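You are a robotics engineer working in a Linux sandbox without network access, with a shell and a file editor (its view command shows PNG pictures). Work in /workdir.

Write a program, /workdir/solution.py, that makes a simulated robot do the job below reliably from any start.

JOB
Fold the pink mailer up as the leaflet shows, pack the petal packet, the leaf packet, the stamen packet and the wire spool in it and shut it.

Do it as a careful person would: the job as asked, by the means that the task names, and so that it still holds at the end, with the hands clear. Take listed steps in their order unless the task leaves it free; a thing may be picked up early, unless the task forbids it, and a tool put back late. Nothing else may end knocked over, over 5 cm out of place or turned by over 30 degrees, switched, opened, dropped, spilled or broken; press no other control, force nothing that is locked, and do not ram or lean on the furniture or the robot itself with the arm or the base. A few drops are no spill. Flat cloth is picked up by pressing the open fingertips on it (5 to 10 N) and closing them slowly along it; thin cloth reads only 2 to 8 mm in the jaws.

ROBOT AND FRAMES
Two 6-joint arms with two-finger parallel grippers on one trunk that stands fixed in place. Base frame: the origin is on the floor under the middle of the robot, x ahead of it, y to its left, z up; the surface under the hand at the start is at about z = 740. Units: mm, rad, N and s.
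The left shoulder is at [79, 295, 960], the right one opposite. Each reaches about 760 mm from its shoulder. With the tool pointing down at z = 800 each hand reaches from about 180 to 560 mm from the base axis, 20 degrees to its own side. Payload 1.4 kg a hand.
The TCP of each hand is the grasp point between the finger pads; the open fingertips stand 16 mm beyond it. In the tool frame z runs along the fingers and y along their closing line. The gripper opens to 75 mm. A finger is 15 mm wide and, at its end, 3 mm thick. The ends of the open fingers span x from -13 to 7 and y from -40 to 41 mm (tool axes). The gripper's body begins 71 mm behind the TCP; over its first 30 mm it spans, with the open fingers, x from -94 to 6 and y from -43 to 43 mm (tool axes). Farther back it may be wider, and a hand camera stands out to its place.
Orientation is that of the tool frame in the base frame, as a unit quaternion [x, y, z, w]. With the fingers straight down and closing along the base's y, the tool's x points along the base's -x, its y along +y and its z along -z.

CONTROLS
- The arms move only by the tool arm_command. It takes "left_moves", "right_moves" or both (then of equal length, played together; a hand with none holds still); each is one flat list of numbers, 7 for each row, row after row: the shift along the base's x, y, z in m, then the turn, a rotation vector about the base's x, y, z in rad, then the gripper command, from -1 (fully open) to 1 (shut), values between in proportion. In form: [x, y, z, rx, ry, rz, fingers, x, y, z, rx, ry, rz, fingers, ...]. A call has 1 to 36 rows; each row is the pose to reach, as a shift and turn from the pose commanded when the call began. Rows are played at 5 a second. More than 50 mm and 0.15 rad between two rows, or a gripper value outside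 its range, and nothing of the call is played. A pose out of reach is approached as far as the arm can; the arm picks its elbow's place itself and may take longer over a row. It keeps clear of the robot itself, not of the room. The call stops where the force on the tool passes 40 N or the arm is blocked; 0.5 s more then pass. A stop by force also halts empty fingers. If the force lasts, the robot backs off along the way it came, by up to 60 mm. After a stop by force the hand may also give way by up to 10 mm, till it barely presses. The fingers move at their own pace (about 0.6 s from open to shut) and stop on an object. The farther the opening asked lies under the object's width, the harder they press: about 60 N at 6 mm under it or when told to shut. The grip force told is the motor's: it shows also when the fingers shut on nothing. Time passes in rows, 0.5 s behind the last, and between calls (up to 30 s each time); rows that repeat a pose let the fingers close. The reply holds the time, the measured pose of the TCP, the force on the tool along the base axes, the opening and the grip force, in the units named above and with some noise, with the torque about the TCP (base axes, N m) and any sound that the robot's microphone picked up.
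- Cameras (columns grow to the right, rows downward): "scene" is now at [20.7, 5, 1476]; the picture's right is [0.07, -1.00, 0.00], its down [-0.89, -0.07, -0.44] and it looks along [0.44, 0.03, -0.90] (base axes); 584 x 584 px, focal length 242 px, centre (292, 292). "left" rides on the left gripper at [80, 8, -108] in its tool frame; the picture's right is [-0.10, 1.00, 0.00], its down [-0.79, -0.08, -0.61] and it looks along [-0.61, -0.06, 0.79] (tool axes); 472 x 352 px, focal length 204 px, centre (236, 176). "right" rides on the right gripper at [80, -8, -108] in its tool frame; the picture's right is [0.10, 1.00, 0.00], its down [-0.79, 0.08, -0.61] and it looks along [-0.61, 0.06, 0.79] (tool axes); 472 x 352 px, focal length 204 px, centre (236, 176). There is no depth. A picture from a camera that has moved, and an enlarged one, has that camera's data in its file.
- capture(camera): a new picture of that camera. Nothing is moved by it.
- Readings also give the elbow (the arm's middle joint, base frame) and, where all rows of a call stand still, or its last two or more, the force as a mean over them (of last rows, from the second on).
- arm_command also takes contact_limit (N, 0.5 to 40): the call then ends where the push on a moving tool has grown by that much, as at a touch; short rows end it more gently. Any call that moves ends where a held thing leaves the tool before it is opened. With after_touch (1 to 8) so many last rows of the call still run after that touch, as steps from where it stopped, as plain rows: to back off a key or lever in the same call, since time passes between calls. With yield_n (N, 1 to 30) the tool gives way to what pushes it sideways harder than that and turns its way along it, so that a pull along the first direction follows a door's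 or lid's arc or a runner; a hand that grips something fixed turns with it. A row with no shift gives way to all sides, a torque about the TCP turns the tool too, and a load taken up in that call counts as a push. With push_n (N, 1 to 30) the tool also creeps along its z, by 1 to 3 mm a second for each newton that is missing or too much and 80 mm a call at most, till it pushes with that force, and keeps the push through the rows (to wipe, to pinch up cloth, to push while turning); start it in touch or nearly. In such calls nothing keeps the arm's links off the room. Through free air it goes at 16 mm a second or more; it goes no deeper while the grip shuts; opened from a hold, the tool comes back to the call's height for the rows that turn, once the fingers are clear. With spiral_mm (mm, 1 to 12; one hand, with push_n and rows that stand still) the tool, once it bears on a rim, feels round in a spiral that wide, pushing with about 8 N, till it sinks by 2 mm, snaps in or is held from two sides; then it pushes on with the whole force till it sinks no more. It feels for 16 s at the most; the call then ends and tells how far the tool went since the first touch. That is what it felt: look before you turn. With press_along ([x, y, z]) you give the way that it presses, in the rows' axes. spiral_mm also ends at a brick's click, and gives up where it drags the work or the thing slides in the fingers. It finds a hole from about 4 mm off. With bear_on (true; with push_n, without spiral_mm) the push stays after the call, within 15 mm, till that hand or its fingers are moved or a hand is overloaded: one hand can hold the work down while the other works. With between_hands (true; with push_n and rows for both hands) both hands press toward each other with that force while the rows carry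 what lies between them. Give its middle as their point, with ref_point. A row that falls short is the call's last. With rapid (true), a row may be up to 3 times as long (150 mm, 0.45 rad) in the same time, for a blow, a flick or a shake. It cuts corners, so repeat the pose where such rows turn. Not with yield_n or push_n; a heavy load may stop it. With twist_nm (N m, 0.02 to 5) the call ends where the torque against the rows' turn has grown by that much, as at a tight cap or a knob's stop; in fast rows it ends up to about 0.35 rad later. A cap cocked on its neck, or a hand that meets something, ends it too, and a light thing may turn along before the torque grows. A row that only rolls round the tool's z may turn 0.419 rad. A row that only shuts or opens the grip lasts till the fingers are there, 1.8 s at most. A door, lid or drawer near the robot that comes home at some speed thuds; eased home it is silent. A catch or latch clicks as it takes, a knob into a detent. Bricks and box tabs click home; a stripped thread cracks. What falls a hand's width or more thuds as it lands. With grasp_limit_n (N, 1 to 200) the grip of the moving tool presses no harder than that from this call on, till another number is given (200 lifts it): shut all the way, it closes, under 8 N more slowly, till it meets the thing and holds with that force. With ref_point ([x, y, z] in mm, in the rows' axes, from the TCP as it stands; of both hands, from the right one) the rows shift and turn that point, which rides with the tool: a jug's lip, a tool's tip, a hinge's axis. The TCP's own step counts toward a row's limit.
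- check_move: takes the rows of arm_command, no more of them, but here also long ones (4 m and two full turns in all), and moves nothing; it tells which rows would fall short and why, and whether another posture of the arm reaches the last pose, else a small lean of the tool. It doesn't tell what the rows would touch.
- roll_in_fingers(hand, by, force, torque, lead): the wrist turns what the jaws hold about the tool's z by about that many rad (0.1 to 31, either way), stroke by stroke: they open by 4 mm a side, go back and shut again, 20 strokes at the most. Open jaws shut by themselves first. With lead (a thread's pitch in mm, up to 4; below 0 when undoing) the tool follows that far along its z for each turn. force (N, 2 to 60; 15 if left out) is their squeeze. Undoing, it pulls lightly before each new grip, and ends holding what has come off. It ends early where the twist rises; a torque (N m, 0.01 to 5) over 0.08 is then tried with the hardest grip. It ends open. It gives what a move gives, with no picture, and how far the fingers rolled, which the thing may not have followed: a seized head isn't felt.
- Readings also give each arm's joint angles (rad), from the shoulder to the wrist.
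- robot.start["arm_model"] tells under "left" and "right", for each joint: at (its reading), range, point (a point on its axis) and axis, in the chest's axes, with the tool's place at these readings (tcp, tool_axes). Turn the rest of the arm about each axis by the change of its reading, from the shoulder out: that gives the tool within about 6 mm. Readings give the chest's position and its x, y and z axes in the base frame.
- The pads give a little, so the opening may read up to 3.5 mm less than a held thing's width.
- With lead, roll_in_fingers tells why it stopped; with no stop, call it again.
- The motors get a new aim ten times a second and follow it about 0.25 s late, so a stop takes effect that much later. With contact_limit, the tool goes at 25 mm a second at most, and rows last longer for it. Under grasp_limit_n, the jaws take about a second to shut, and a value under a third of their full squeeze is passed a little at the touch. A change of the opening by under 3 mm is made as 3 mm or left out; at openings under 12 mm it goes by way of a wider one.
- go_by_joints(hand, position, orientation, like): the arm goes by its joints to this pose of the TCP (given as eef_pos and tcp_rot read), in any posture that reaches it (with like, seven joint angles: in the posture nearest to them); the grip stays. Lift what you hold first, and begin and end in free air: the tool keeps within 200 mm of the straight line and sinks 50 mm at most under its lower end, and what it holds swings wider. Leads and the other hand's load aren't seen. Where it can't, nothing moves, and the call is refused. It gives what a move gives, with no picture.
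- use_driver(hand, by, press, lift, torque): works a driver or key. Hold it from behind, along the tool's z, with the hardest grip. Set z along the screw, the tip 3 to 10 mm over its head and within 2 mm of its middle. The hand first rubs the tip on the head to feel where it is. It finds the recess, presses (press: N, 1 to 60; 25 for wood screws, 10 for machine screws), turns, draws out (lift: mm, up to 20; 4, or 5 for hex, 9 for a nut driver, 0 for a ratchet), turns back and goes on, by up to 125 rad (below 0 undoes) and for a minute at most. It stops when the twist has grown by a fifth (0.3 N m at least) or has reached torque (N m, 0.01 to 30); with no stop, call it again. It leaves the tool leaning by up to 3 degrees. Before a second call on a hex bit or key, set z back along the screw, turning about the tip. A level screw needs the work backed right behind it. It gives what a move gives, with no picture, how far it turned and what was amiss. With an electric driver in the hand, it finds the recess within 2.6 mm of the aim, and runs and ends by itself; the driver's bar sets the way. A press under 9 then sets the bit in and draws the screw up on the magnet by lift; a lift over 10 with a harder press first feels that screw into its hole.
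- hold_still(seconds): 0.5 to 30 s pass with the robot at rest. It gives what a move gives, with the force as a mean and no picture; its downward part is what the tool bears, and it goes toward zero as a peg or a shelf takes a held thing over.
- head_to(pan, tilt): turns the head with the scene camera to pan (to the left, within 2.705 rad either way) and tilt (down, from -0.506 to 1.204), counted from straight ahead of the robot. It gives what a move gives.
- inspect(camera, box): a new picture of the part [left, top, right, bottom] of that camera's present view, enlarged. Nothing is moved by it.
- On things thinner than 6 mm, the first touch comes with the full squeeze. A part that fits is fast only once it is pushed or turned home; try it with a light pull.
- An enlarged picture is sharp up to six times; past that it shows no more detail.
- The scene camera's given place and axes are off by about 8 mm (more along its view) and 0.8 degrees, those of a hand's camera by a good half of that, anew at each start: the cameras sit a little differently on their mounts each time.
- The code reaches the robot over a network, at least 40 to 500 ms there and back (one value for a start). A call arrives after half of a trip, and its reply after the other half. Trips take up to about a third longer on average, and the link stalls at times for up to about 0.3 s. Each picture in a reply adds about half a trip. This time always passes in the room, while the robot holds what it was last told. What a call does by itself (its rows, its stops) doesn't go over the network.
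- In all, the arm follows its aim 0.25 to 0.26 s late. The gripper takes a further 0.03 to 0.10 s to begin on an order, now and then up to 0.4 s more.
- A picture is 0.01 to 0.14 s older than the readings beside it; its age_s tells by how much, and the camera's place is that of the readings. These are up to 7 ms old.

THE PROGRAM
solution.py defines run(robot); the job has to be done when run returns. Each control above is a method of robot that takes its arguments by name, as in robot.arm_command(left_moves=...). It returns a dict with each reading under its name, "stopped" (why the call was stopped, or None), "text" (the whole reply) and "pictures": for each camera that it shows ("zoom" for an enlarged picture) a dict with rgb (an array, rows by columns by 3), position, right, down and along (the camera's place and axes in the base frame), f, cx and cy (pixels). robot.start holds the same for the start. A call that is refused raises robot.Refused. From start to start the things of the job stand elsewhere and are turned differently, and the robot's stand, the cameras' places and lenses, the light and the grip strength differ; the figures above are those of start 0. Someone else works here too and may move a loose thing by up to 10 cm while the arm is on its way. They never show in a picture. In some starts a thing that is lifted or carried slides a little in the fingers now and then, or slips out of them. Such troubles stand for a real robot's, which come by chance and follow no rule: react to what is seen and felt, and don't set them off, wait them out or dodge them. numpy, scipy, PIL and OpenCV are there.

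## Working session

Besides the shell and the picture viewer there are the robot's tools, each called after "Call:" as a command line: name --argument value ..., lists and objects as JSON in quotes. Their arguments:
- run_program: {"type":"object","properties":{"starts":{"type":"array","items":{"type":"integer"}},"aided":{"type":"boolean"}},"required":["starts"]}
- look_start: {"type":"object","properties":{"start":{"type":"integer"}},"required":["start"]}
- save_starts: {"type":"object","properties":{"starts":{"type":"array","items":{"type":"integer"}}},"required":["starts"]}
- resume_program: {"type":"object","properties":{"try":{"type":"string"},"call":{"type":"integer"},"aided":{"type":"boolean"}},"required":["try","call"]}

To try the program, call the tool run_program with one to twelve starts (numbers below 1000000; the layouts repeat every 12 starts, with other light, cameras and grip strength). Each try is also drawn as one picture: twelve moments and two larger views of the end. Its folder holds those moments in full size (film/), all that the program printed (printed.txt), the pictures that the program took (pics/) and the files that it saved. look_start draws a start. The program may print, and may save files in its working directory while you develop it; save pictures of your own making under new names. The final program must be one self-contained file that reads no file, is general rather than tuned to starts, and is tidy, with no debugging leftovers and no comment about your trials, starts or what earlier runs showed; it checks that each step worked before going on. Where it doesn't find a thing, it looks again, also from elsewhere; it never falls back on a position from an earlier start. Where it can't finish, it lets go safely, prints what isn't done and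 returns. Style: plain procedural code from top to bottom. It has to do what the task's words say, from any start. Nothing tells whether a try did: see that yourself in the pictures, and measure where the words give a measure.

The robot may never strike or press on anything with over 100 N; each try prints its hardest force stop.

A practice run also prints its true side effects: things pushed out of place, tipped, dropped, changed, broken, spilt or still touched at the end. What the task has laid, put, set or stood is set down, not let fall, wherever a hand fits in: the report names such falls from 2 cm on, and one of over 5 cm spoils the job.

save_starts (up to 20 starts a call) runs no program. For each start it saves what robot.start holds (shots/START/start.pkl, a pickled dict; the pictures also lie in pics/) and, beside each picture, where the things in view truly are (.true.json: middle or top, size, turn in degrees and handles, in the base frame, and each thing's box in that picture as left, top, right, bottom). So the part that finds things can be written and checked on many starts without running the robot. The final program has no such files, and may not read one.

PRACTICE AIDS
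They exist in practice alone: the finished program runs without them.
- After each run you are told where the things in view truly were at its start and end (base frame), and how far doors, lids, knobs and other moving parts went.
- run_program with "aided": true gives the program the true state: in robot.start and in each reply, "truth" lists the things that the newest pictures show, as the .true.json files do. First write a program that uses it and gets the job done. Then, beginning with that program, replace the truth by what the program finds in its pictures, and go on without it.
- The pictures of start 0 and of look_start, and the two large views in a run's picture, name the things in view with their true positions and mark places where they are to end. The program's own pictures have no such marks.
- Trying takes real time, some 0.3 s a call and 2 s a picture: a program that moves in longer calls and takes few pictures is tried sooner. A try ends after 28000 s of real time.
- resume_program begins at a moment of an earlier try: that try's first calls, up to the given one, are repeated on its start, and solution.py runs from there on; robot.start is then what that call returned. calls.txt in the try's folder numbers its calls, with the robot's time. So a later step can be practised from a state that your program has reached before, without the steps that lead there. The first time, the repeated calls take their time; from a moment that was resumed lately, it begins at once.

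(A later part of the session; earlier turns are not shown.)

Call:
run_program --starts '[48,49,50,51,52,53,54,55,56,57,58,59]' --aided true

```text
start 48: the program ran to its end; ended at 1202 s after 510 calls; force stops 0; side effects: none; picture: runs/067_start48/film.png
truly, at the start (base frame, mm): pink mailer middle [365.0, 81.0, 741.0], turned -89.0 degrees; petal packet middle [385.0, 404.0, 749.0], turned -99.0 degrees; pink mailer inside top [369.0, 81.0, 743.0], turned -89.0 degrees; leaf packet middle [489.0, 312.0, 748.0], turned 140.0 degrees; stamen packet middle [276.0, -341.0, 748.0], turned 123.0 degrees; wire spool middle [445.0, -329.0, 748.0], turned -89.0 degrees; pink mailer right wall top middle [369.0, -84.0, 741.0], turned to 0.0 degrees (shut 90.0, open 0.0); pink mailer right inner wall middle [370.0, -118.0, 741.0], turned to 0.0 degrees (shut 90.0, open 0.0); pink mailer right front ear middle [282.0, -41.0, 741.0], turned to -0.0 degrees (shut 90.0, open 0.0); pink mailer right outer wall middle [368.0, -49.0, 741.0], turned to -0.0 degrees (shut 90.0, open 0.0); pink mailer left front ear middle [276.0, 199.0, 741.0], turned to -0.0 degrees (shut 90.0, open 0.0); pink mailer front wall middle [278.0, 79.0, 741.0], turned to 0.0 degrees (shut 90.0, open 0.0); pink mailer right back ear middle [455.0, -37.0, 741.0], turned to 0.0 degrees (shut 90.0, open 0.0); pink mailer left outer wall middle [362.0, 211.0, 741.0], turned to -0.0 degrees (shut 90.0, open 0.0); pink mailer left wall top middle [361.0, 246.0, 741.0], turned to 0.0 degrees (shut 90.0, open 0.0); pink mailer left inner wall middle [361.0, 280.0, 741.0], turned to 0.0 degrees (shut 90.0, open 0.0)
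truly, at the end (base frame, mm): pink mailer middle [539.0, -12.0, 741.0], turned -90.0 degrees; pink mailer right front ear middle [507.0, -108.0, 772.0], turned to 89.5 degrees (shut 90.0, open 0.0); pink mailer right wall top middle [539.0, -108.0, 805.0], turned to 80.9 degrees (shut 90.0, open 0.0); pink mailer right outer wall middle [539.0, -111.0, 773.0], turned to 89.6 degrees (shut 90.0, open 0.0); pink mailer left front ear middle [507.0, 83.0, 772.0], turned to 89.5 degrees (shut 90.0, open 0.0); pink mailer left wall top middle [539.0, 83.0, 805.0], turned to 83.7 degrees (shut 90.0, open 0.0); pink mailer right inner wall middle [539.0, -104.0, 775.0], turned to 98.4 degrees (shut 90.0, open 0.0); pink mailer right lid wing middle [540.0, -100.0, 779.0], turned to 89.0 degrees (shut 90.0, open 0.0); pink mailer left outer wall middle [539.0, 86.0, 773.0], turned to 89.6 degrees (shut 90.0, open 0.0); pink mailer left inner wall middle [539.0, 79.0, 774.0], turned to 96.0 degrees (shut 90.0, open 0.0); pink mailer left lid wing middle [540.0, 75.0, 779.0], turned to 88.7 degrees (shut 90.0, open 0.0); pink mailer front wall middle [482.0, -12.0, 773.0], turned to 89.2 degrees (shut 90.0, open 0.0); pink mailer tuck flap middle [485.0, -12.0, 772.0], turned to 88.3 degrees (shut 90.0, open 0.0); pink mailer lid middle [539.0, -12.0, 802.0], turned to 91.2 degrees (shut 90.0, open 0.0)
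truly, parts that move: pink mailer right wall top turns from 90 (shut) to 0 (open) degrees: 0 at the start, 0 to 98 on the way, 80.9 at the end; pink mailer right inner wall turns from 90 (shut) to 0 (open) degrees: 0 at the start, 0 to 105.7 on the way, 98.4 at the end; pink mailer right front ear turns from 90 (shut) to 0 (open) degrees: -0 at the start, -9.8 to 150.1 on the way, 89.5 at the end; pink mailer right outer wall turns from 90 (shut) to 0 (open) degrees: -0 at the start, -0 to 90.4 on the way, 89.6 at the end; pink mailer left front ear turns from 90 (shut) to 0 (open) degrees: -0 at the start, -9.8 to 149.2 on the way, 89.5 at the end; pink mailer front wall turns from 90 (shut) to 0 (open) degrees: 0 at the start, 0 to 139.7 on the way, 89.2 at the end; pink mailer right back ear turns from 90 (shut) to 0 (open) degrees: 0 at the start, -47.7 to 148.8 on the way, 89.5 at the end; pink mailer left outer wall turns from 90 (shut) to 0 (open) degrees: -0 at the start, -0.1 to 90.4 on the way, 89.6 at the end
Setback: the stamen packet could not be gripped
Setback: stopped in row 6 (right hand): the held thing left the tool; the commanded pose is now the measured one
The mailer is folded, packed and shut.

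start 49: the program ran to its end; ended at 1191 s after 459 calls; force stops 0; side effects: none; picture: runs/067_start49/film.png
truly, at the start (base frame, mm): pink mailer middle [392.0, 17.0, 741.0], turned -173.0 degrees; petal packet middle [461.0, 209.0, 749.0], turned -44.0 degrees; pink mailer inside top [392.0, 13.0, 743.0], turned -173.0 degrees; leaf packet middle [343.0, 247.0, 748.0], turned 144.0 degrees; stamen packet middle [327.0, -395.0, 748.0], turned -92.0 degrees; wire spool middle [249.0, -177.0, 748.0], turned -5.0 degrees; pink mailer right lid wing middle [303.0, -170.0, 741.0], turned to 0.0 degrees (shut 90.0, open 0.0); pink mailer lid middle [412.0, -157.0, 741.0], turned to -0.0 degrees (shut 90.0, open 0.0); pink mailer tuck flap middle [422.0, -239.0, 741.0], turned to -0.0 degrees (shut 90.0, open 0.0); pink mailer back wall middle [402.0, -71.0, 741.0], turned to -0.0 degrees (shut 90.0, open 0.0); pink mailer right back ear middle [283.0, -83.0, 741.0], turned to 0.0 degrees (shut 90.0, open 0.0); pink mailer right front ear middle [263.0, 89.0, 741.0], turned to -0.0 degrees (shut 90.0, open 0.0); pink mailer left lid wing middle [522.0, -144.0, 741.0], turned to 0.0 degrees (shut 90.0, open 0.0); pink mailer right outer wall middle [263.0, 2.0, 741.0], turned to -0.0 degrees (shut 90.0, open 0.0); pink mailer right wall top middle [228.0, -3.0, 741.0], turned to -0.0 degrees (shut 90.0, open 0.0); pink mailer right inner wall middle [194.0, -7.0, 741.0], turned to -0.0 degrees (shut 90.0, open 0.0)
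truly, at the end (base frame, mm): pink mailer middle [550.0, 17.0, 741.0], turned -85.0 degrees; pink mailer left wall top middle [542.0, 112.0, 805.0], turned to 85.3 degrees (shut 90.0, open 0.0); pink mailer right wall top middle [557.0, -77.0, 805.0], turned to 80.3 degrees (shut 90.0, open 0.0); pink mailer left front ear middle [510.0, 110.0, 772.0], turned to 89.5 degrees (shut 90.0, open 0.0); pink mailer left outer wall middle [542.0, 116.0, 773.0], turned to 89.6 degrees (shut 90.0, open 0.0); pink mailer right outer wall middle [558.0, -81.0, 773.0], turned to 89.6 degrees (shut 90.0, open 0.0); pink mailer right inner wall middle [557.0, -74.0, 775.0], turned to 99.0 degrees (shut 90.0, open 0.0); pink mailer left inner wall middle [542.0, 109.0, 774.0], turned to 94.6 degrees (shut 90.0, open 0.0); pink mailer right lid wing middle [558.0, -70.0, 779.0], turned to 89.0 degrees (shut 90.0, open 0.0); pink mailer left lid wing middle [544.0, 105.0, 779.0], turned to 88.5 degrees (shut 90.0, open 0.0); pink mailer front wall middle [493.0, 13.0, 773.0], turned to 89.2 degrees (shut 90.0, open 0.0); pink mailer tuck flap middle [496.0, 13.0, 772.0], turned to 88.3 degrees (shut 90.0, open 0.0)
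truly, parts that move: pink mailer right lid wing turns from 90 (shut) to 0 (open) degrees: 0 at the start, -26.3 to 92.6 on the way, 89 at the end; pink mailer lid turns from 90 (shut) to 0 (open) degrees: -0 at the start, -12.8 to 91.3 on the way, 91.3 at the end; pink mailer tuck flap turns from 90 (shut) to 0 (open) degrees: -0 at the start, -0.7 to 113.5 on the way, 88.3 at the end; pink mailer back wall turns from 90 (shut) to 0 (open) degrees: -0 at the start, -0.1 to 152 on the way, 91.1 at the end; pink mailer right back ear turns from 90 (shut) to 0 (open) degrees: 0 at the start, -42.9 to 153 on the way, 89.5 at the end; pink mailer right front ear turns from 90 (shut) to 0 (open) degrees: -0 at the start, -7.6 to 151 on the way, 89.5 at the end; pink mailer left lid wing turns from 90 (shut) to 0 (open) degrees: 0 at the start, -1.7 to 89.7 on the way, 88.5 at the end; pink mailer right outer wall turns from 90 (shut) to 0 (open) degrees: -0 at the start, -0 to 90.4 on the way, 89.6 at the end
The mailer is folded, packed and shut.

start 50: the program ran to its end; ended at 1171 s after 485 calls; force stops 0; side effects: none; picture: runs/067_start50/film.png
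truly, at the start (base frame, mm): pink mailer middle [496.0, -92.0, 741.0], turned 96.0 degrees; petal packet middle [310.0, 100.0, 749.0], turned -113.0 degrees; pink mailer inside top [492.0, -92.0, 743.0], turned 96.0 degrees; leaf packet middle [493.0, 305.0, 748.0], turned -118.0 degrees; stamen packet middle [354.0, -412.0, 748.0], turned 56.0 degrees; wire spool middle [276.0, -437.0, 748.0], turned -152.0 degrees; pink mailer left lid wing middle [334.0, -220.0, 741.0], turned to 0.0 degrees (shut 90.0, open 0.0); pink mailer right lid wing middle [310.0, -1.0, 741.0], turned to 0.0 degrees (shut 90.0, open 0.0); pink mailer left back ear middle [422.0, -221.0, 741.0], turned to 0.0 degrees (shut 90.0, open 0.0); pink mailer right back ear middle [397.0, 18.0, 741.0], turned to 0.0 degrees (shut 90.0, open 0.0); pink mailer lid middle [322.0, -111.0, 741.0], turned to -0.0 degrees (shut 90.0, open 0.0); pink mailer tuck flap middle [240.0, -120.0, 741.0], turned to -0.0 degrees (shut 90.0, open 0.0); pink mailer back wall middle [408.0, -101.0, 741.0], turned to -0.0 degrees (shut 90.0, open 0.0); pink mailer left outer wall middle [510.0, -221.0, 741.0], turned to -0.0 degrees (shut 90.0, open 0.0); pink mailer left wall top middle [513.0, -256.0, 741.0], turned to 0.0 degrees (shut 90.0, open 0.0); pink mailer right wall top middle [478.0, 72.0, 741.0], turned to 0.0 degrees (shut 90.0, open 0.0)
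truly, at the end (base frame, mm): pink mailer middle [538.0, -12.0, 741.0], turned -85.0 degrees; pink mailer left wall top middle [529.0, 83.0, 805.0], turned to 82.5 degrees (shut 90.0, open 0.0); pink mailer right wall top middle [547.0, -106.0, 805.0], turned to 80.5 degrees (shut 90.0, open 0.0); pink mailer left outer wall middle [529.0, 86.0, 773.0], turned to 89.6 degrees (shut 90.0, open 0.0); pink mailer left inner wall middle [530.0, 80.0, 774.0], turned to 97.5 degrees (shut 90.0, open 0.0); pink mailer right outer wall middle [548.0, -110.0, 773.0], turned to 89.6 degrees (shut 90.0, open 0.0); pink mailer left lid wing middle [531.0, 76.0, 779.0], turned to 88.2 degrees (shut 90.0, open 0.0); pink mailer right inner wall middle [547.0, -103.0, 775.0], turned to 98.8 degrees (shut 90.0, open 0.0); pink mailer right lid wing middle [547.0, -99.0, 779.0], turned to 89.0 degrees (shut 90.0, open 0.0); pink mailer front wall middle [482.0, -17.0, 773.0], turned to 89.2 degrees (shut 90.0, open 0.0); pink mailer tuck flap middle [485.0, -17.0, 772.0], turned to 88.3 degrees (shut 90.0, open 0.0)
truly, parts that move: pink mailer left lid wing turns from 90 (shut) to 0 (open) degrees: 0 at the start, 0 to 88.3 on the way, 88.2 at the end; pink mailer right lid wing turns from 90 (shut) to 0 (open) degrees: 0 at the start, -25.8 to 95.1 on the way, 89 at the end; pink mailer left back ear turns from 90 (shut) to 0 (open) degrees: 0 at the start, -50.9 to 147 on the way, 89.5 at the end; pink mailer right back ear turns from 90 (shut) to 0 (open) degrees: 0 at the start, -50.9 to 155.3 on the way, 89.5 at the end; pink mailer lid turns from 90 (shut) to 0 (open) degrees: -0 at the start, -12.4 to 91.3 on the way, 91.3 at the end; pink mailer tuck flap turns from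 90 (shut) to 0 (open) degrees: -0 at the start, -1.1 to 113.3 on the way, 88.3 at the end; pink mailer back wall turns from 90 (shut) to 0 (open) degrees: -0 at the start, -0 to 154.2 on the way, 91.2 at the end; pink mailer left outer wall turns from 90 (shut) to 0 (open) degrees: -0 at the start, -0.1 to 90.4 on the way, 89.6 at the end
The mailer is folded, packed and shut.

start 51: the program ran to its end; ended at 1182 s after 494 calls; force stops 0; side effects: none; picture: runs/067_start51/film.png
truly, at the start (base frame, mm): pink mailer middle [392.0, 37.0, 741.0], turned 115.0 degrees; petal packet middle [334.0, 346.0, 749.0], turned 26.0 degrees; pink mailer inside top [388.0, 35.0, 743.0], turned 115.0 degrees; leaf packet middle [482.0, 262.0, 748.0], turned 82.0 degrees; stamen packet middle [596.0, -251.0, 748.0], turned -68.0 degrees; wire spool middle [393.0, -253.0, 748.0], turned 167.0 degrees; pink mailer right outer wall middle [337.0, 155.0, 741.0], turned to -0.0 degrees (shut 90.0, open 0.0); pink mailer right wall top middle [322.0, 186.0, 741.0], turned to 0.0 degrees (shut 90.0, open 0.0); pink mailer right front ear middle [420.0, 182.0, 741.0], turned to -0.0 degrees (shut 90.0, open 0.0); pink mailer right inner wall middle [307.0, 217.0, 741.0], turned to 0.0 degrees (shut 90.0, open 0.0); pink mailer right back ear middle [263.0, 109.0, 741.0], turned to 0.0 degrees (shut 90.0, open 0.0); pink mailer front wall middle [471.0, 74.0, 741.0], turned to 0.0 degrees (shut 90.0, open 0.0); pink mailer lid middle [234.0, -37.0, 741.0], turned to -0.0 degrees (shut 90.0, open 0.0); pink mailer left lid wing middle [281.0, -137.0, 741.0], turned to 0.0 degrees (shut 90.0, open 0.0); pink mailer back wall middle [312.0, 0.0, 741.0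], turned to -0.0 degrees (shut 90.0, open 0.0); pink mailer tuck flap middle [159.0, -72.0, 741.0], turned to -0.0 degrees (shut 90.0, open 0.0)
truly, at the end (base frame, mm): pink mailer middle [532.0, -8.0, 741.0], turned -85.0 degrees; pink mailer left wall top middle [524.0, 87.0, 805.0], turned to 83.4 degrees (shut 90.0, open 0.0); pink mailer left front ear middle [492.0, 84.0, 772.0], turned to 89.5 degrees (shut 90.0, open 0.0); pink mailer right wall top middle [541.0, -102.0, 805.0], turned to 80.5 degrees (shut 90.0, open 0.0); pink mailer left outer wall middle [523.0, 90.0, 773.0], turned to 89.6 degrees (shut 90.0, open 0.0); pink mailer left inner wall middle [524.0, 84.0, 774.0], turned to 96.3 degrees (shut 90.0, open 0.0); pink mailer right outer wall middle [541.0, -106.0, 773.0], turned to 89.6 degrees (shut 90.0, open 0.0); pink mailer left lid wing middle [525.0, 80.0, 779.0], turned to 88.6 degrees (shut 90.0, open 0.0); pink mailer right inner wall middle [541.0, -99.0, 775.0], turned to 98.8 degrees (shut 90.0, open 0.0); pink mailer right lid wing middle [541.0, -95.0, 779.0], turned to 89.0 degrees (shut 90.0, open 0.0); pink mailer front wall middle [476.0, -13.0, 773.0], turned to 89.3 degrees (shut 90.0, open 0.0); pink mailer tuck flap middle [479.0, -13.0, 772.0], turned to 88.3 degrees (shut 90.0, open 0.0)
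truly, parts that move: pink mailer right outer wall turns from 90 (shut) to 0 (open) degrees: -0 at the start, -0 to 90.4 on the way, 89.6 at the end; pink mailer right wall top turns from 90 (shut) to 0 (open) degrees: 0 at the start, 0 to 96.5 on the way, 80.5 at the end; pink mailer right front ear turns from 90 (shut) to 0 (open) degrees: -0 at the start, -5.4 to 150.2 on the way, 89.5 at the end; pink mailer right inner wall turns from 90 (shut) to 0 (open) degrees: 0 at the start, 0 to 109.6 on the way, 98.8 at the end; pink mailer right back ear turns from 90 (shut) to 0 (open) degrees: 0 at the start, -50.5 to 151.9 on the way, 89.5 at the end; pink mailer front wall turns from 90 (shut) to 0 (open) degrees: 0 at the start, 0 to 137.5 on the way, 89.3 at the end; pink mailer lid turns from 90 (shut) to 0 (open) degrees: -0 at the start, -14 to 91.3 on the way, 91.3 at the end; pink mailer left lid wing turns from 90 (shut) to 0 (open) degrees: 0 at the start, -0.6 to 88.6 on the way, 88.6 at the end
The mailer is folded, packed and shut.

start 52: the program ran to its end; ended at 1105 s after 443 calls; force stops 0; side effects: none; picture: runs/067_start52/film.png
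truly, at the start (base frame, mm): pink mailer middle [457.0, -83.0, 741.0], turned -87.0 degrees; petal packet middle [401.0, 248.0, 749.0], turned -6.0 degrees; pink mailer inside top [461.0, -82.0, 743.0], turned -87.0 degrees; leaf packet middle [579.0, 212.0, 748.0], turned -8.0 degrees; stamen packet middle [587.0, -330.0, 748.0], turned -20.0 degrees; wire spool middle [418.0, -429.0, 748.0], turned 154.0 degrees; pink mailer right front ear middle [376.0, -207.0, 741.0], turned to -0.0 degrees (shut 90.0, open 0.0); pink mailer left front ear middle [364.0, 33.0, 741.0], turned to -0.0 degrees (shut 90.0, open 0.0); pink mailer front wall middle [369.0, -87.0, 741.0], turned to 0.0 degrees (shut 90.0, open 0.0); pink mailer right outer wall middle [463.0, -212.0, 741.0], turned to -0.0 degrees (shut 90.0, open 0.0); pink mailer left inner wall middle [447.0, 116.0, 741.0], turned to 0.0 degrees (shut 90.0, open 0.0); pink mailer right wall top middle [465.0, -247.0, 741.0], turned to 0.0 degrees (shut 90.0, open 0.0); pink mailer left wall top middle [448.0, 82.0, 741.0], turned to 0.0 degrees (shut 90.0, open 0.0); pink mailer left outer wall middle [450.0, 47.0, 741.0], turned to -0.0 degrees (shut 90.0, open 0.0); pink mailer right inner wall middle [467.0, -281.0, 741.0], turned to 0.0 degrees (shut 90.0, open 0.0); pink mailer right back ear middle [549.0, -198.0, 741.0], turned to 0.0 degrees (shut 90.0, open 0.0)
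truly, at the end (base frame, mm): pink mailer middle [540.0, -12.0, 741.0], turned -87.0 degrees; pink mailer left wall top middle [534.0, 83.0, 805.0], turned to 82.9 degrees (shut 90.0, open 0.0); pink mailer left front ear middle [502.0, 81.0, 772.0], turned to 89.5 degrees (shut 90.0, open 0.0); pink mailer right wall top middle [545.0, -107.0, 805.0], turned to 80.5 degrees (shut 90.0, open 0.0); pink mailer left outer wall middle [534.0, 87.0, 773.0], turned to 89.6 degrees (shut 90.0, open 0.0); pink mailer right outer wall middle [545.0, -110.0, 773.0], turned to 89.6 degrees (shut 90.0, open 0.0); pink mailer left inner wall middle [534.0, 80.0, 774.0], turned to 96.7 degrees (shut 90.0, open 0.0); pink mailer right inner wall middle [545.0, -103.0, 775.0], turned to 98.8 degrees (shut 90.0, open 0.0); pink mailer left lid wing middle [535.0, 76.0, 779.0], turned to 88.7 degrees (shut 90.0, open 0.0); pink mailer right lid wing middle [546.0, -99.0, 779.0], turned to 89.0 degrees (shut 90.0, open 0.0); pink mailer front wall middle [483.0, -15.0, 773.0], turned to 89.2 degrees (shut 90.0, open 0.0); pink mailer tuck flap middle [486.0, -15.0, 772.0], turned to 88.3 degrees (shut 90.0, open 0.0)
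truly, parts that move: pink mailer right front ear turns from 90 (shut) to 0 (open) degrees: -0 at the start, -3.9 to 150 on the way, 89.5 at the end; pink mailer left front ear turns from 90 (shut) to 0 (open) degrees: -0 at the start, -3.9 to 149.7 on the way, 89.5 at the end; pink mailer front wall turns from 90 (shut) to 0 (open) degrees: 0 at the start, 0 to 136.7 on the way, 89.2 at the end; pink mailer right outer wall turns from 90 (shut) to 0 (open) degrees: -0 at the start, -0 to 90.3 on the way, 89.6 at the end; pink mailer left inner wall turns from 90 (shut) to 0 (open) degrees: 0 at the start, 0 to 107.2 on the way, 96.7 at the end; pink mailer right wall top turns from 90 (shut) to 0 (open) degrees: 0 at the start, 0 to 96.6 on the way, 80.5 at the end; pink mailer left wall top turns from 90 (shut) to 0 (open) degrees: 0 at the start, -0.5 to 98.6 on the way, 82.9 at the end; pink mailer left outer wall turns from 90 (shut) to 0 (open) degrees: -0 at the start, -0.3 to 90.4 on the way, 89.6 at the end
The mailer is folded, packed and shut.

start 53: the program ran to its end; ended at 1181 s after 493 calls; force stops 0; side effects: none; picture: runs/067_start53/film.png
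truly, at the start (base frame, mm): pink mailer middle [375.0, 28.0, 741.0], turned -63.0 degrees; petal packet middle [414.0, 375.0, 749.0], turned 166.0 degrees; pink mailer inside top [379.0, 30.0, 743.0], turned -63.0 degrees; leaf packet middle [560.0, 277.0, 748.0], turned -22.0 degrees; stamen packet middle [420.0, -349.0, 748.0], turned -17.0 degrees; wire spool middle [609.0, -137.0, 748.0], turned 54.0 degrees; pink mailer left outer wall middle [315.0, 143.0, 741.0], turned to -0.0 degrees (shut 90.0, open 0.0); pink mailer left wall top middle [299.0, 174.0, 741.0], turned to 0.0 degrees (shut 90.0, open 0.0); pink mailer left front ear middle [243.0, 95.0, 741.0], turned to -0.0 degrees (shut 90.0, open 0.0); pink mailer left inner wall middle [284.0, 205.0, 741.0], turned to 0.0 degrees (shut 90.0, open 0.0); pink mailer right front ear middle [353.0, -119.0, 741.0], turned to -0.0 degrees (shut 90.0, open 0.0); pink mailer left back ear middle [397.0, 174.0, 741.0], turned to 0.0 degrees (shut 90.0, open 0.0); pink mailer front wall middle [297.0, -12.0, 741.0], turned to 0.0 degrees (shut 90.0, open 0.0); pink mailer right outer wall middle [435.0, -88.0, 741.0], turned to -0.0 degrees (shut 90.0, open 0.0); pink mailer right wall top middle [451.0, -119.0, 741.0], turned to 0.0 degrees (shut 90.0, open 0.0); pink mailer right inner wall middle [466.0, -149.0, 741.0], turned to 0.0 degrees (shut 90.0, open 0.0)
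truly, at the end (base frame, mm): pink mailer middle [528.0, -27.0, 741.0], turned -90.0 degrees; pink mailer right wall top middle [528.0, -122.0, 805.0], turned to 80.5 degrees (shut 90.0, open 0.0); pink mailer right outer wall middle [528.0, -126.0, 773.0], turned to 89.6 degrees (shut 90.0, open 0.0); pink mailer right inner wall middle [528.0, -119.0, 775.0], turned to 98.8 degrees (shut 90.0, open 0.0); pink mailer left front ear middle [496.0, 68.0, 772.0], turned to 89.5 degrees (shut 90.0, open 0.0); pink mailer right lid wing middle [529.0, -115.0, 779.0], turned to 89.0 degrees (shut 90.0, open 0.0); pink mailer left wall top middle [528.0, 68.0, 805.0], turned to 83.9 degrees (shut 90.0, open 0.0); pink mailer left outer wall middle [528.0, 71.0, 773.0], turned to 89.6 degrees (shut 90.0, open 0.0); pink mailer left inner wall middle [528.0, 65.0, 774.0], turned to 96.3 degrees (shut 90.0, open 0.0); pink mailer left lid wing middle [528.0, 61.0, 779.0], turned to 88.1 degrees (shut 90.0, open 0.0); pink mailer front wall middle [471.0, -27.0, 773.0], turned to 89.2 degrees (shut 90.0, open 0.0); pink mailer tuck flap middle [474.0, -27.0, 772.0], turned to 88.3 degrees (shut 90.0, open 0.0); pink mailer lid middle [528.0, -27.0, 802.0], turned to 91.2 degrees (shut 90.0, open 0.0)
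truly, parts that move: pink mailer left outer wall turns from 90 (shut) to 0 (open) degrees: -0 at the start, -0.1 to 90.4 on the way, 89.6 at the end; pink mailer left wall top turns from 90 (shut) to 0 (open) degrees: 0 at the start, -0.4 to 98 on the way, 83.9 at the end; pink mailer left front ear turns from 90 (shut) to 0 (open) degrees: -0 at the start, -13.6 to 148.8 on the way, 89.5 at the end; pink mailer left inner wall turns from 90 (shut) to 0 (open) degrees: 0 at the start, 0 to 110.6 on the way, 96.3 at the end; pink mailer right front ear turns from 90 (shut) to 0 (open) degrees: -0 at the start, -13.6 to 149.6 on the way, 89.5 at the end; pink mailer left back ear turns from 90 (shut) to 0 (open) degrees: 0 at the start, -34.9 to 155.1 on the way, 89.5 at the end; pink mailer front wall turns from 90 (shut) to 0 (open) degrees: 0 at the start, 0 to 141.5 on the way, 89.2 at the end; pink mailer right outer wall turns from 90 (shut) to 0 (open) degrees: -0 at the start, -0 to 90.4 on the way, 89.6 at the end
The mailer is folded, packed and shut.

start 54: the program ran to its end; ended at 1162 s after 436 calls; force stops 0; side effects: none; picture: runs/067_start54/film.png
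truly, at the start (base frame, mm): pink mailer middle [472.0, -49.0, 741.0], turned -109.0 degrees; petal packet middle [362.0, 204.0, 749.0], turned 80.0 degrees; pink mailer inside top [476.0, -50.0, 743.0], turned -109.0 degrees; leaf packet middle [599.0, 268.0, 748.0], turned -51.0 degrees; stamen packet middle [490.0, -348.0, 748.0], turned 105.0 degrees; wire spool middle [378.0, -328.0, 748.0], turned -147.0 degrees; pink mailer right front ear middle [351.0, -134.0, 741.0], turned to -0.0 degrees (shut 90.0, open 0.0); pink mailer right outer wall middle [429.0, -172.0, 741.0], turned to -0.0 degrees (shut 90.0, open 0.0); pink mailer right wall top middle [418.0, -205.0, 741.0], turned to 0.0 degrees (shut 90.0, open 0.0); pink mailer right inner wall middle [406.0, -237.0, 741.0], turned to 0.0 degrees (shut 90.0, open 0.0); pink mailer front wall middle [389.0, -20.0, 741.0], turned to 0.0 degrees (shut 90.0, open 0.0); pink mailer left front ear middle [430.0, 93.0, 741.0], turned to -0.0 degrees (shut 90.0, open 0.0); pink mailer right back ear middle [514.0, -191.0, 741.0], turned to 0.0 degrees (shut 90.0, open 0.0); pink mailer left outer wall middle [515.0, 74.0, 741.0], turned to -0.0 degrees (shut 90.0, open 0.0); pink mailer left wall top middle [527.0, 106.0, 741.0], turned to 0.0 degrees (shut 90.0, open 0.0); pink mailer back wall middle [555.0, -78.0, 741.0], turned to -0.0 degrees (shut 90.0, open 0.0)
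truly, at the end (base frame, mm): pink mailer middle [550.0, 2.0, 741.0], turned -90.0 degrees; pink mailer right wall top middle [550.0, -93.0, 805.0], turned to 79.7 degrees (shut 90.0, open 0.0); pink mailer left wall top middle [550.0, 98.0, 805.0], turned to 82.5 degrees (shut 90.0, open 0.0); pink mailer right outer wall middle [550.0, -96.0, 773.0], turned to 89.6 degrees (shut 90.0, open 0.0); pink mailer right inner wall middle [550.0, -89.0, 775.0], turned to 99.5 degrees (shut 90.0, open 0.0); pink mailer right lid wing middle [551.0, -85.0, 779.0], turned to 89.0 degrees (shut 90.0, open 0.0); pink mailer left outer wall middle [550.0, 101.0, 773.0], turned to 89.6 degrees (shut 90.0, open 0.0); pink mailer left inner wall middle [550.0, 94.0, 774.0], turned to 97.2 degrees (shut 90.0, open 0.0); pink mailer left lid wing middle [551.0, 90.0, 779.0], turned to 88.7 degrees (shut 90.0, open 0.0); pink mailer front wall middle [493.0, 3.0, 773.0], turned to 89.3 degrees (shut 90.0, open 0.0); pink mailer tuck flap middle [496.0, 3.0, 772.0], turned to 88.1 degrees (shut 90.0, open 0.0)
truly, parts that move: pink mailer right front ear turns from 90 (shut) to 0 (open) degrees: -0 at the start, -7.7 to 149 on the way, 89.5 at the end; pink mailer right outer wall turns from 90 (shut) to 0 (open) degrees: -0 at the start, -0 to 90.4 on the way, 89.6 at the end; pink mailer right wall top turns from 90 (shut) to 0 (open) degrees: 0 at the start, 0 to 91.5 on the way, 79.7 at the end; pink mailer right inner wall turns from 90 (shut) to 0 (open) degrees: 0 at the start, 0 to 111.3 on the way, 99.5 at the end; pink mailer front wall turns from 90 (shut) to 0 (open) degrees: 0 at the start, 0 to 138.7 on the way, 89.3 at the end; pink mailer left front ear turns from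 90 (shut) to 0 (open) degrees: -0 at the start, -7.7 to 151.3 on the way, 89.5 at the end; pink mailer right back ear turns from 90 (shut) to 0 (open) degrees: 0 at the start, -36.3 to 147.8 on the way, 89.5 at the end; pink mailer left outer wall turns from 90 (shut) to 0 (open) degrees: -0 at the start, -0.2 to 90.4 on the way, 89.6 at the end
The mailer is folded, packed and shut.

start 55: the program ran to its end; ended at 1401 s after 472 calls; force stops 0; side effects: none; picture: runs/067_start55/film.png
truly, at the start (base frame, mm): pink mailer middle [469.0, -69.0, 741.0], turned -126.0 degrees; petal packet middle [461.0, 170.0, 749.0], turned 114.0 degrees; pink mailer inside top [472.0, -71.0, 743.0], turned -126.0 degrees; leaf packet middle [555.0, 212.0, 748.0], turned -96.0 degrees; stamen packet middle [414.0, -343.0, 748.0], turned 97.0 degrees; wire spool middle [666.0, -404.0, 748.0], turned 68.0 degrees; pink mailer right front ear middle [328.0, -114.0, 741.0], turned to -0.0 degrees (shut 90.0, open 0.0); pink mailer right wall top middle [371.0, -201.0, 741.0], turned to 0.0 degrees (shut 90.0, open 0.0); pink mailer right inner wall middle [350.0, -229.0, 741.0], turned to 0.0 degrees (shut 90.0, open 0.0); pink mailer right outer wall middle [391.0, -173.0, 741.0], turned to -0.0 degrees (shut 90.0, open 0.0); pink mailer front wall middle [398.0, -17.0, 741.0], turned to 0.0 degrees (shut 90.0, open 0.0); pink mailer right back ear middle [467.0, -217.0, 741.0], turned to 0.0 degrees (shut 90.0, open 0.0); pink mailer back wall middle [540.0, -121.0, 741.0], turned to -0.0 degrees (shut 90.0, open 0.0); pink mailer right lid wing middle [544.0, -261.0, 741.0], turned to 0.0 degrees (shut 90.0, open 0.0); pink mailer left front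 ear middle [470.0, 79.0, 741.0], turned to -0.0 degrees (shut 90.0, open 0.0); pink mailer lid middle [609.0, -172.0, 741.0], turned to -0.0 degrees (shut 90.0, open 0.0)
truly, at the end (base frame, mm): pink mailer middle [548.0, -6.0, 741.0], turned -86.0 degrees; pink mailer left wall top middle [541.0, 89.0, 805.0], turned to 83.1 degrees (shut 90.0, open 0.0); pink mailer left front ear middle [510.0, 87.0, 772.0], turned to 89.5 degrees (shut 90.0, open 0.0); pink mailer right wall top middle [554.0, -101.0, 805.0], turned to 80.8 degrees (shut 90.0, open 0.0); pink mailer left outer wall middle [541.0, 92.0, 773.0], turned to 89.6 degrees (shut 90.0, open 0.0); pink mailer left inner wall middle [542.0, 86.0, 774.0], turned to 96.9 degrees (shut 90.0, open 0.0); pink mailer left lid wing middle [543.0, 82.0, 779.0], turned to 88.2 degrees (shut 90.0, open 0.0); pink mailer right outer wall middle [554.0, -104.0, 773.0], turned to 89.6 degrees (shut 90.0, open 0.0); pink mailer right inner wall middle [553.0, -97.0, 775.0], turned to 98.5 degrees (shut 90.0, open 0.0); pink mailer right lid wing middle [554.0, -93.0, 779.0], turned to 89.0 degrees (shut 90.0, open 0.0); pink mailer front wall middle [491.0, -10.0, 773.0], turned to 89.4 degrees (shut 90.0, open 0.0); pink mailer tuck flap middle [494.0, -10.0, 772.0], turned to 88.1 degrees (shut 90.0, open 0.0)
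truly, parts that move: pink mailer right front ear turns from 90 (shut) to 0 (open) degrees: -0 at the start, -7.4 to 153.2 on the way, 89.5 at the end; pink mailer right wall top turns from 90 (shut) to 0 (open) degrees: 0 at the start, 0 to 98.4 on the way, 80.8 at the end; pink mailer right inner wall turns from 90 (shut) to 0 (open) degrees: 0 at the start, 0 to 109.4 on the way, 98.5 at the end; pink mailer right outer wall turns from 90 (shut) to 0 (open) degrees: -0 at the start, -0 to 90.4 on the way, 89.6 at the end; pink mailer front wall turns from 90 (shut) to 0 (open) degrees: 0 at the start, 0 to 138.5 on the way, 89.4 at the end; pink mailer right back ear turns from 90 (shut) to 0 (open) degrees: 0 at the start, -45.5 to 150.7 on the way, 89.5 at the end; pink mailer back wall turns from 90 (shut) to 0 (open) degrees: -0 at the start, -0 to 152.6 on the way, 90.9 at the end; pink mailer right lid wing turns from 90 (shut) to 0 (open) degrees: 0 at the start, -25.6 to 92.7 on the way, 89 at the end
The mailer is folded, packed and shut.

start 56: the program ran to its end; ended at 1213 s after 464 calls; force stops 1, the hardest at 40 N; side effects: none; picture: runs/067_start56/film.png
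truly, at the start (base frame, mm): pink mailer middle [336.0, -20.0, 741.0], turned -173.0 degrees; petal packet middle [299.0, 227.0, 749.0], turned -92.0 degrees; pink mailer inside top [337.0, -24.0, 743.0], turned -173.0 degrees; leaf packet middle [505.0, 178.0, 748.0], turned -134.0 degrees; stamen packet middle [447.0, -442.0, 748.0], turned -155.0 degrees; wire spool middle [223.0, -444.0, 748.0], turned 158.0 degrees; pink mailer front wall middle [326.0, 67.0, 741.0], turned to 0.0 degrees (shut 90.0, open 0.0); pink mailer left front ear middle [445.0, 80.0, 741.0], turned to -0.0 degrees (shut 90.0, open 0.0); pink mailer right front ear middle [207.0, 52.0, 741.0], turned to -0.0 degrees (shut 90.0, open 0.0); pink mailer right lid wing middle [248.0, -207.0, 741.0], turned to 0.0 degrees (shut 90.0, open 0.0); pink mailer left outer wall middle [465.0, -5.0, 741.0], turned to -0.0 degrees (shut 90.0, open 0.0); pink mailer right outer wall middle [207.0, -36.0, 741.0], turned to -0.0 degrees (shut 90.0, open 0.0); pink mailer right back ear middle [227.0, -121.0, 741.0], turned to 0.0 degrees (shut 90.0, open 0.0); pink mailer lid middle [357.0, -193.0, 741.0], turned to -0.0 degrees (shut 90.0, open 0.0); pink mailer back wall middle [347.0, -108.0, 741.0], turned to -0.0 degrees (shut 90.0, open 0.0); pink mailer left wall top middle [500.0, 0.0, 741.0], turned to 0.0 degrees (shut 90.0, open 0.0)
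truly, at the end (base frame, mm): pink mailer middle [554.0, 9.0, 741.0], turned -89.0 degrees; pink mailer right wall top middle [557.0, -86.0, 805.0], turned to 80.9 degrees (shut 90.0, open 0.0); pink mailer right outer wall middle [557.0, -89.0, 773.0], turned to 89.6 degrees (shut 90.0, open 0.0); pink mailer left wall top middle [552.0, 105.0, 805.0], turned to 83.0 degrees (shut 90.0, open 0.0); pink mailer right inner wall middle [557.0, -82.0, 775.0], turned to 98.4 degrees (shut 90.0, open 0.0); pink mailer right lid wing middle [557.0, -78.0, 779.0], turned to 89.0 degrees (shut 90.0, open 0.0); pink mailer left outer wall middle [552.0, 108.0, 773.0], turned to 89.6 degrees (shut 90.0, open 0.0); pink mailer left inner wall middle [552.0, 101.0, 774.0], turned to 96.5 degrees (shut 90.0, open 0.0); pink mailer left lid wing middle [553.0, 97.0, 779.0], turned to 88.9 degrees (shut 90.0, open 0.0); pink mailer front wall middle [498.0, 8.0, 773.0], turned to 89.2 degrees (shut 90.0, open 0.0); pink mailer tuck flap middle [501.0, 8.0, 772.0], turned to 88.3 degrees (shut 90.0, open 0.0)
truly, parts that move: pink mailer front wall turns from 90 (shut) to 0 (open) degrees: 0 at the start, -0.1 to 139 on the way, 89.2 at the end; pink mailer left front ear turns from 90 (shut) to 0 (open) degrees: -0 at the start, -8.3 to 151.9 on the way, 89.5 at the end; pink mailer right front ear turns from 90 (shut) to 0 (open) degrees: -0 at the start, -8.3 to 151.5 on the way, 89.5 at the end; pink mailer right lid wing turns from 90 (shut) to 0 (open) degrees: 0 at the start, -26 to 91.8 on the way, 89 at the end; pink mailer left outer wall turns from 90 (shut) to 0 (open) degrees: -0 at the start, -0.1 to 90.4 on the way, 89.6 at the end; pink mailer right outer wall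 turns from 90 (shut) to 0 (open) degrees: -0 at the start, -0 to 90.4 on the way, 89.6 at the end; pink mailer right back ear turns from 90 (shut) to 0 (open) degrees: 0 at the start, -44.4 to 154.8 on the way, 89.5 at the end; pink mailer lid turns from 90 (shut) to 0 (open) degrees: -0 at the start, -14.7 to 91.3 on the way, 91.3 at the end
Setback: stopped in row 9 (right hand): the force on the tool passed its limit at 40 N (the readings are from after the stop); the commanded pose is now the measured one
Setback: stopped in row 12 (right hand): the held thing left the tool; the commanded pose is now the measured one
The mailer is folded, packed and shut.

start 57: the program ran to its end; ended at 1197 s after 469 calls; force stops 0; side effects: none; picture: runs/067_start57/film.png
truly, at the start (base frame, mm): pink mailer middle [390.0, -11.0, 741.0], turned -133.0 degrees; petal packet middle [468.0, 311.0, 749.0], turned 5.0 degrees; pink mailer inside top [393.0, -13.0, 743.0], turned -133.0 degrees; leaf packet middle [357.0, 245.0, 748.0], turned 74.0 degrees; stamen packet middle [286.0, -356.0, 748.0], turned 32.0 degrees; wire spool middle [362.0, -353.0, 748.0], turned 48.0 degrees; pink mailer right back ear middle [372.0, -158.0, 741.0], turned to 0.0 degrees (shut 90.0, open 0.0); pink mailer front wall middle [325.0, 49.0, 741.0], turned to 0.0 degrees (shut 90.0, open 0.0); pink mailer right outer wall middle [302.0, -106.0, 741.0], turned to -0.0 degrees (shut 90.0, open 0.0); pink mailer right wall top middle [278.0, -132.0, 741.0], turned to 0.0 degrees (shut 90.0, open 0.0); pink mailer right lid wing middle [443.0, -210.0, 741.0], turned to 0.0 degrees (shut 90.0, open 0.0); pink mailer right inner wall middle [255.0, -157.0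, 741.0], turned to 0.0 degrees (shut 90.0, open 0.0); pink mailer left front ear middle [407.0, 136.0, 741.0], turned to -0.0 degrees (shut 90.0, open 0.0); pink mailer back wall middle [455.0, -71.0, 741.0], turned to -0.0 degrees (shut 90.0, open 0.0); pink mailer right front ear middle [245.0, -40.0, 741.0], turned to -0.0 degrees (shut 90.0, open 0.0); pink mailer left outer wall middle [478.0, 85.0, 741.0], turned to -0.0 degrees (shut 90.0, open 0.0)
truly, at the end (base frame, mm): pink mailer middle [541.0, 0.0, 741.0], turned -90.0 degrees; pink mailer right wall top middle [541.0, -96.0, 805.0], turned to 80.8 degrees (shut 90.0, open 0.0); pink mailer left front ear middle [509.0, 95.0, 772.0], turned to 89.5 degrees (shut 90.0, open 0.0); pink mailer left wall top middle [541.0, 95.0, 805.0], turned to 82.9 degrees (shut 90.0, open 0.0); pink mailer right outer wall middle [541.0, -99.0, 773.0], turned to 89.6 degrees (shut 90.0, open 0.0); pink mailer right inner wall middle [541.0, -92.0, 775.0], turned to 98.5 degrees (shut 90.0, open 0.0); pink mailer right lid wing middle [541.0, -88.0, 779.0], turned to 89.0 degrees (shut 90.0, open 0.0); pink mailer left outer wall middle [541.0, 98.0, 773.0], turned to 89.6 degrees (shut 90.0, open 0.0); pink mailer left inner wall middle [541.0, 91.0, 774.0], turned to 97.3 degrees (shut 90.0, open 0.0); pink mailer left lid wing middle [542.0, 87.0, 779.0], turned to 88.0 degrees (shut 90.0, open 0.0); pink mailer front wall middle [484.0, 0.0, 773.0], turned to 89.2 degrees (shut 90.0, open 0.0); pink mailer tuck flap middle [487.0, 0.0, 772.0], turned to 88.3 degrees (shut 90.0, open 0.0)
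truly, parts that move: pink mailer right back ear turns from 90 (shut) to 0 (open) degrees: 0 at the start, -46.4 to 152.9 on the way, 89.5 at the end; pink mailer front wall turns from 90 (shut) to 0 (open) degrees: 0 at the start, 0 to 138.6 on the way, 89.2 at the end; pink mailer right outer wall turns from 90 (shut) to 0 (open) degrees: -0 at the start, -0 to 90.4 on the way, 89.6 at the end; pink mailer right wall top turns from 90 (shut) to 0 (open) degrees: 0 at the start, 0 to 96.6 on the way, 80.8 at the end; pink mailer right lid wing turns from 90 (shut) to 0 (open) degrees: 0 at the start, -25.7 to 89.5 on the way, 89 at the end; pink mailer right inner wall turns from 90 (shut) to 0 (open) degrees: 0 at the start, 0 to 106.6 on the way, 98.5 at the end; pink mailer left front ear turns from 90 (shut) to 0 (open) degrees: -0 at the start, -7.5 to 150 on the way, 89.5 at the end; pink mailer back wall turns from 90 (shut) to 0 (open) degrees: -0 at the start, -0 to 152.9 on the way, 91.1 at the end
Setback: the stamen packet could not be gripped
The mailer is folded, packed and shut.

start 58: the program ran to its end; ended at 1105 s after 477 calls; force stops 0; side effects: none; picture: runs/067_start58/film.png
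truly, at the start (base frame, mm): pink mailer middle [338.0, 94.0, 741.0], turned -96.0 degrees; petal packet middle [455.0, 384.0, 749.0], turned -43.0 degrees; pink mailer inside top [342.0, 94.0, 743.0], turned -96.0 degrees; leaf packet middle [326.0, 397.0, 748.0], turned -118.0 degrees; stamen packet middle [490.0, -230.0, 748.0], turned -122.0 degrees; wire spool middle [297.0, -198.0, 748.0], turned -51.0 degrees; pink mailer left outer wall middle [351.0, 224.0, 741.0], turned to -0.0 degrees (shut 90.0, open 0.0); pink mailer left wall top middle [355.0, 258.0, 741.0], turned to 0.0 degrees (shut 90.0, open 0.0); pink mailer left front ear middle [264.0, 223.0, 741.0], turned to -0.0 degrees (shut 90.0, open 0.0); pink mailer left inner wall middle [358.0, 293.0, 741.0], turned to 0.0 degrees (shut 90.0, open 0.0); pink mailer left back ear middle [436.0, 205.0, 741.0], turned to 0.0 degrees (shut 90.0, open 0.0); pink mailer right front ear middle [240.0, -16.0, 741.0], turned to -0.0 degrees (shut 90.0, open 0.0); pink mailer right outer wall middle [325.0, -35.0, 741.0], turned to -0.0 degrees (shut 90.0, open 0.0); pink mailer right wall top middle [322.0, -70.0, 741.0], turned to 0.0 degrees (shut 90.0, open 0.0); pink mailer front wall middle [251.0, 103.0, 741.0], turned to 0.0 degrees (shut 90.0, open 0.0); pink mailer right inner wall middle [318.0, -104.0, 741.0], turned to 0.0 degrees (shut 90.0, open 0.0)
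truly, at the end (base frame, mm): pink mailer middle [533.0, 19.0, 741.0], turned -87.0 degrees; pink mailer right front ear middle [506.0, -77.0, 772.0], turned to 89.5 degrees (shut 90.0, open 0.0); pink mailer left wall top middle [529.0, 114.0, 805.0], turned to 81.3 degrees (shut 90.0, open 0.0); pink mailer right wall top middle [538.0, -76.0, 805.0], turned to 80.0 degrees (shut 90.0, open 0.0); pink mailer left outer wall middle [529.0, 118.0, 773.0], turned to 89.7 degrees (shut 90.0, open 0.0); pink mailer right outer wall middle [538.0, -79.0, 773.0], turned to 89.6 degrees (shut 90.0, open 0.0); pink mailer left inner wall middle [529.0, 111.0, 775.0], turned to 98.8 degrees (shut 90.0, open 0.0); pink mailer right inner wall middle [538.0, -72.0, 775.0], turned to 99.2 degrees (shut 90.0, open 0.0); pink mailer left lid wing middle [530.0, 107.0, 779.0], turned to 88.1 degrees (shut 90.0, open 0.0); pink mailer right lid wing middle [538.0, -68.0, 779.0], turned to 89.0 degrees (shut 90.0, open 0.0); pink mailer front wall middle [476.0, 17.0, 773.0], turned to 89.2 degrees (shut 90.0, open 0.0); pink mailer tuck flap middle [479.0, 17.0, 772.0], turned to 88.3 degrees (shut 90.0, open 0.0)
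truly, parts that move: pink mailer left outer wall turns from 90 (shut) to 0 (open) degrees: -0 at the start, -0.2 to 90.4 on the way, 89.7 at the end; pink mailer left wall top turns from 90 (shut) to 0 (open) degrees: 0 at the start, -0.4 to 98.5 on the way, 81.3 at the end; pink mailer left front ear turns from 90 (shut) to 0 (open) degrees: -0 at the start, -6.8 to 147.7 on the way, 89.5 at the end; pink mailer left inner wall turns from 90 (shut) to 0 (open) degrees: 0 at the start, 0 to 110.2 on the way, 98.8 at the end; pink mailer left back ear turns from 90 (shut) to 0 (open) degrees: 0 at the start, -45.9 to 152.4 on the way, 89.5 at the end; pink mailer right front ear turns from 90 (shut) to 0 (open) degrees: -0 at the start, -6.8 to 154.5 on the way, 89.5 at the end; pink mailer right outer wall turns from 90 (shut) to 0 (open) degrees: -0 at the start, -1.2 to 90.4 on the way, 89.6 at the end; pink mailer right wall top turns from 90 (shut) to 0 (open) degrees: 0 at the start, 0 to 94.3 on the way, 80 at the end
The mailer is folded, packed and shut.

start 59: the program ran to its end; ended at 1093 s after 443 calls; force stops 0; side effects: none; picture: runs/067_start59/film.png
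truly, at the start (base frame, mm): pink mailer middle [376.0, -20.0, 741.0], turned -168.0 degrees; petal packet middle [261.0, 221.0, 749.0], turned -69.0 degrees; pink mailer inside top [377.0, -23.0, 743.0], turned -168.0 degrees; leaf packet middle [398.0, 224.0, 748.0], turned 54.0 degrees; stamen packet middle [590.0, -398.0, 748.0], turned -154.0 degrees; wire spool middle [343.0, -364.0, 748.0], turned -127.0 degrees; pink mailer front wall middle [357.0, 66.0, 741.0], turned to 0.0 degrees (shut 90.0, open 0.0); pink mailer right front ear middle [240.0, 40.0, 741.0], turned to -0.0 degrees (shut 90.0, open 0.0); pink mailer right back ear middle [277.0, -130.0, 741.0], turned to 0.0 degrees (shut 90.0, open 0.0); pink mailer right lid wing middle [305.0, -214.0, 741.0], turned to 0.0 degrees (shut 90.0, open 0.0); pink mailer left front ear middle [475.0, 91.0, 741.0], turned to -0.0 degrees (shut 90.0, open 0.0); pink mailer right outer wall middle [249.0, -47.0, 741.0], turned to -0.0 degrees (shut 90.0, open 0.0); pink mailer back wall middle [395.0, -106.0, 741.0], turned to -0.0 degrees (shut 90.0, open 0.0); pink mailer lid middle [413.0, -190.0, 741.0], turned to -0.0 degrees (shut 90.0, open 0.0); pink mailer right wall top middle [215.0, -55.0, 741.0], turned to -0.0 degrees (shut 90.0, open 0.0); pink mailer right inner wall middle [181.0, -62.0, 741.0], turned to -0.0 degrees (shut 90.0, open 0.0)
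truly, at the end (base frame, mm): pink mailer middle [552.0, -2.0, 741.0], turned -87.0 degrees; pink mailer right wall top middle [556.0, -97.0, 805.0], turned to 80.8 degrees (shut 90.0, open 0.0); pink mailer left wall top middle [547.0, 93.0, 805.0], turned to 83.6 degrees (shut 90.0, open 0.0); pink mailer right outer wall middle [556.0, -100.0, 773.0], turned to 89.6 degrees (shut 90.0, open 0.0); pink mailer left outer wall middle [547.0, 97.0, 773.0], turned to 89.6 degrees (shut 90.0, open 0.0); pink mailer right inner wall middle [556.0, -93.0, 775.0], turned to 98.4 degrees (shut 90.0, open 0.0); pink mailer left inner wall middle [547.0, 90.0, 774.0], turned to 96.3 degrees (shut 90.0, open 0.0); pink mailer right lid wing middle [556.0, -89.0, 779.0], turned to 89.0 degrees (shut 90.0, open 0.0); pink mailer left lid wing middle [549.0, 86.0, 779.0], turned to 88.4 degrees (shut 90.0, open 0.0); pink mailer front wall middle [495.0, -4.0, 773.0], turned to 89.2 degrees (shut 90.0, open 0.0); pink mailer tuck flap middle [498.0, -4.0, 772.0], turned to 88.3 degrees (shut 90.0, open 0.0)
truly, parts that move: pink mailer front wall turns from 90 (shut) to 0 (open) degrees: 0 at the start, -0.2 to 138.5 on the way, 89.2 at the end; pink mailer right front ear turns from 90 (shut) to 0 (open) degrees: -0 at the start, -7.4 to 151.5 on the way, 89.5 at the end; pink mailer right back ear turns from 90 (shut) to 0 (open) degrees: 0 at the start, -40.8 to 151.1 on the way, 89.5 at the end; pink mailer right lid wing turns from 90 (shut) to 0 (open) degrees: 0 at the start, -25.1 to 91.7 on the way, 89 at the end; pink mailer left front ear turns from 90 (shut) to 0 (open) degrees: -0 at the start, -7.4 to 154.2 on the way, 89.5 at the end; pink mailer right outer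 wall turns from 90 (shut) to 0 (open) degrees: -0 at the start, -0 to 90.4 on the way, 89.6 at the end; pink mailer back wall turns from 90 (shut) to 0 (open) degrees: -0 at the start, -0.1 to 151.4 on the way, 91.1 at the end; pink mailer lid turns from 90 (shut) to 0 (open) degrees: -0 at the start, -13.5 to 91.3 on the way, 91.3 at the end
The mailer is folded, packed and shut.
```

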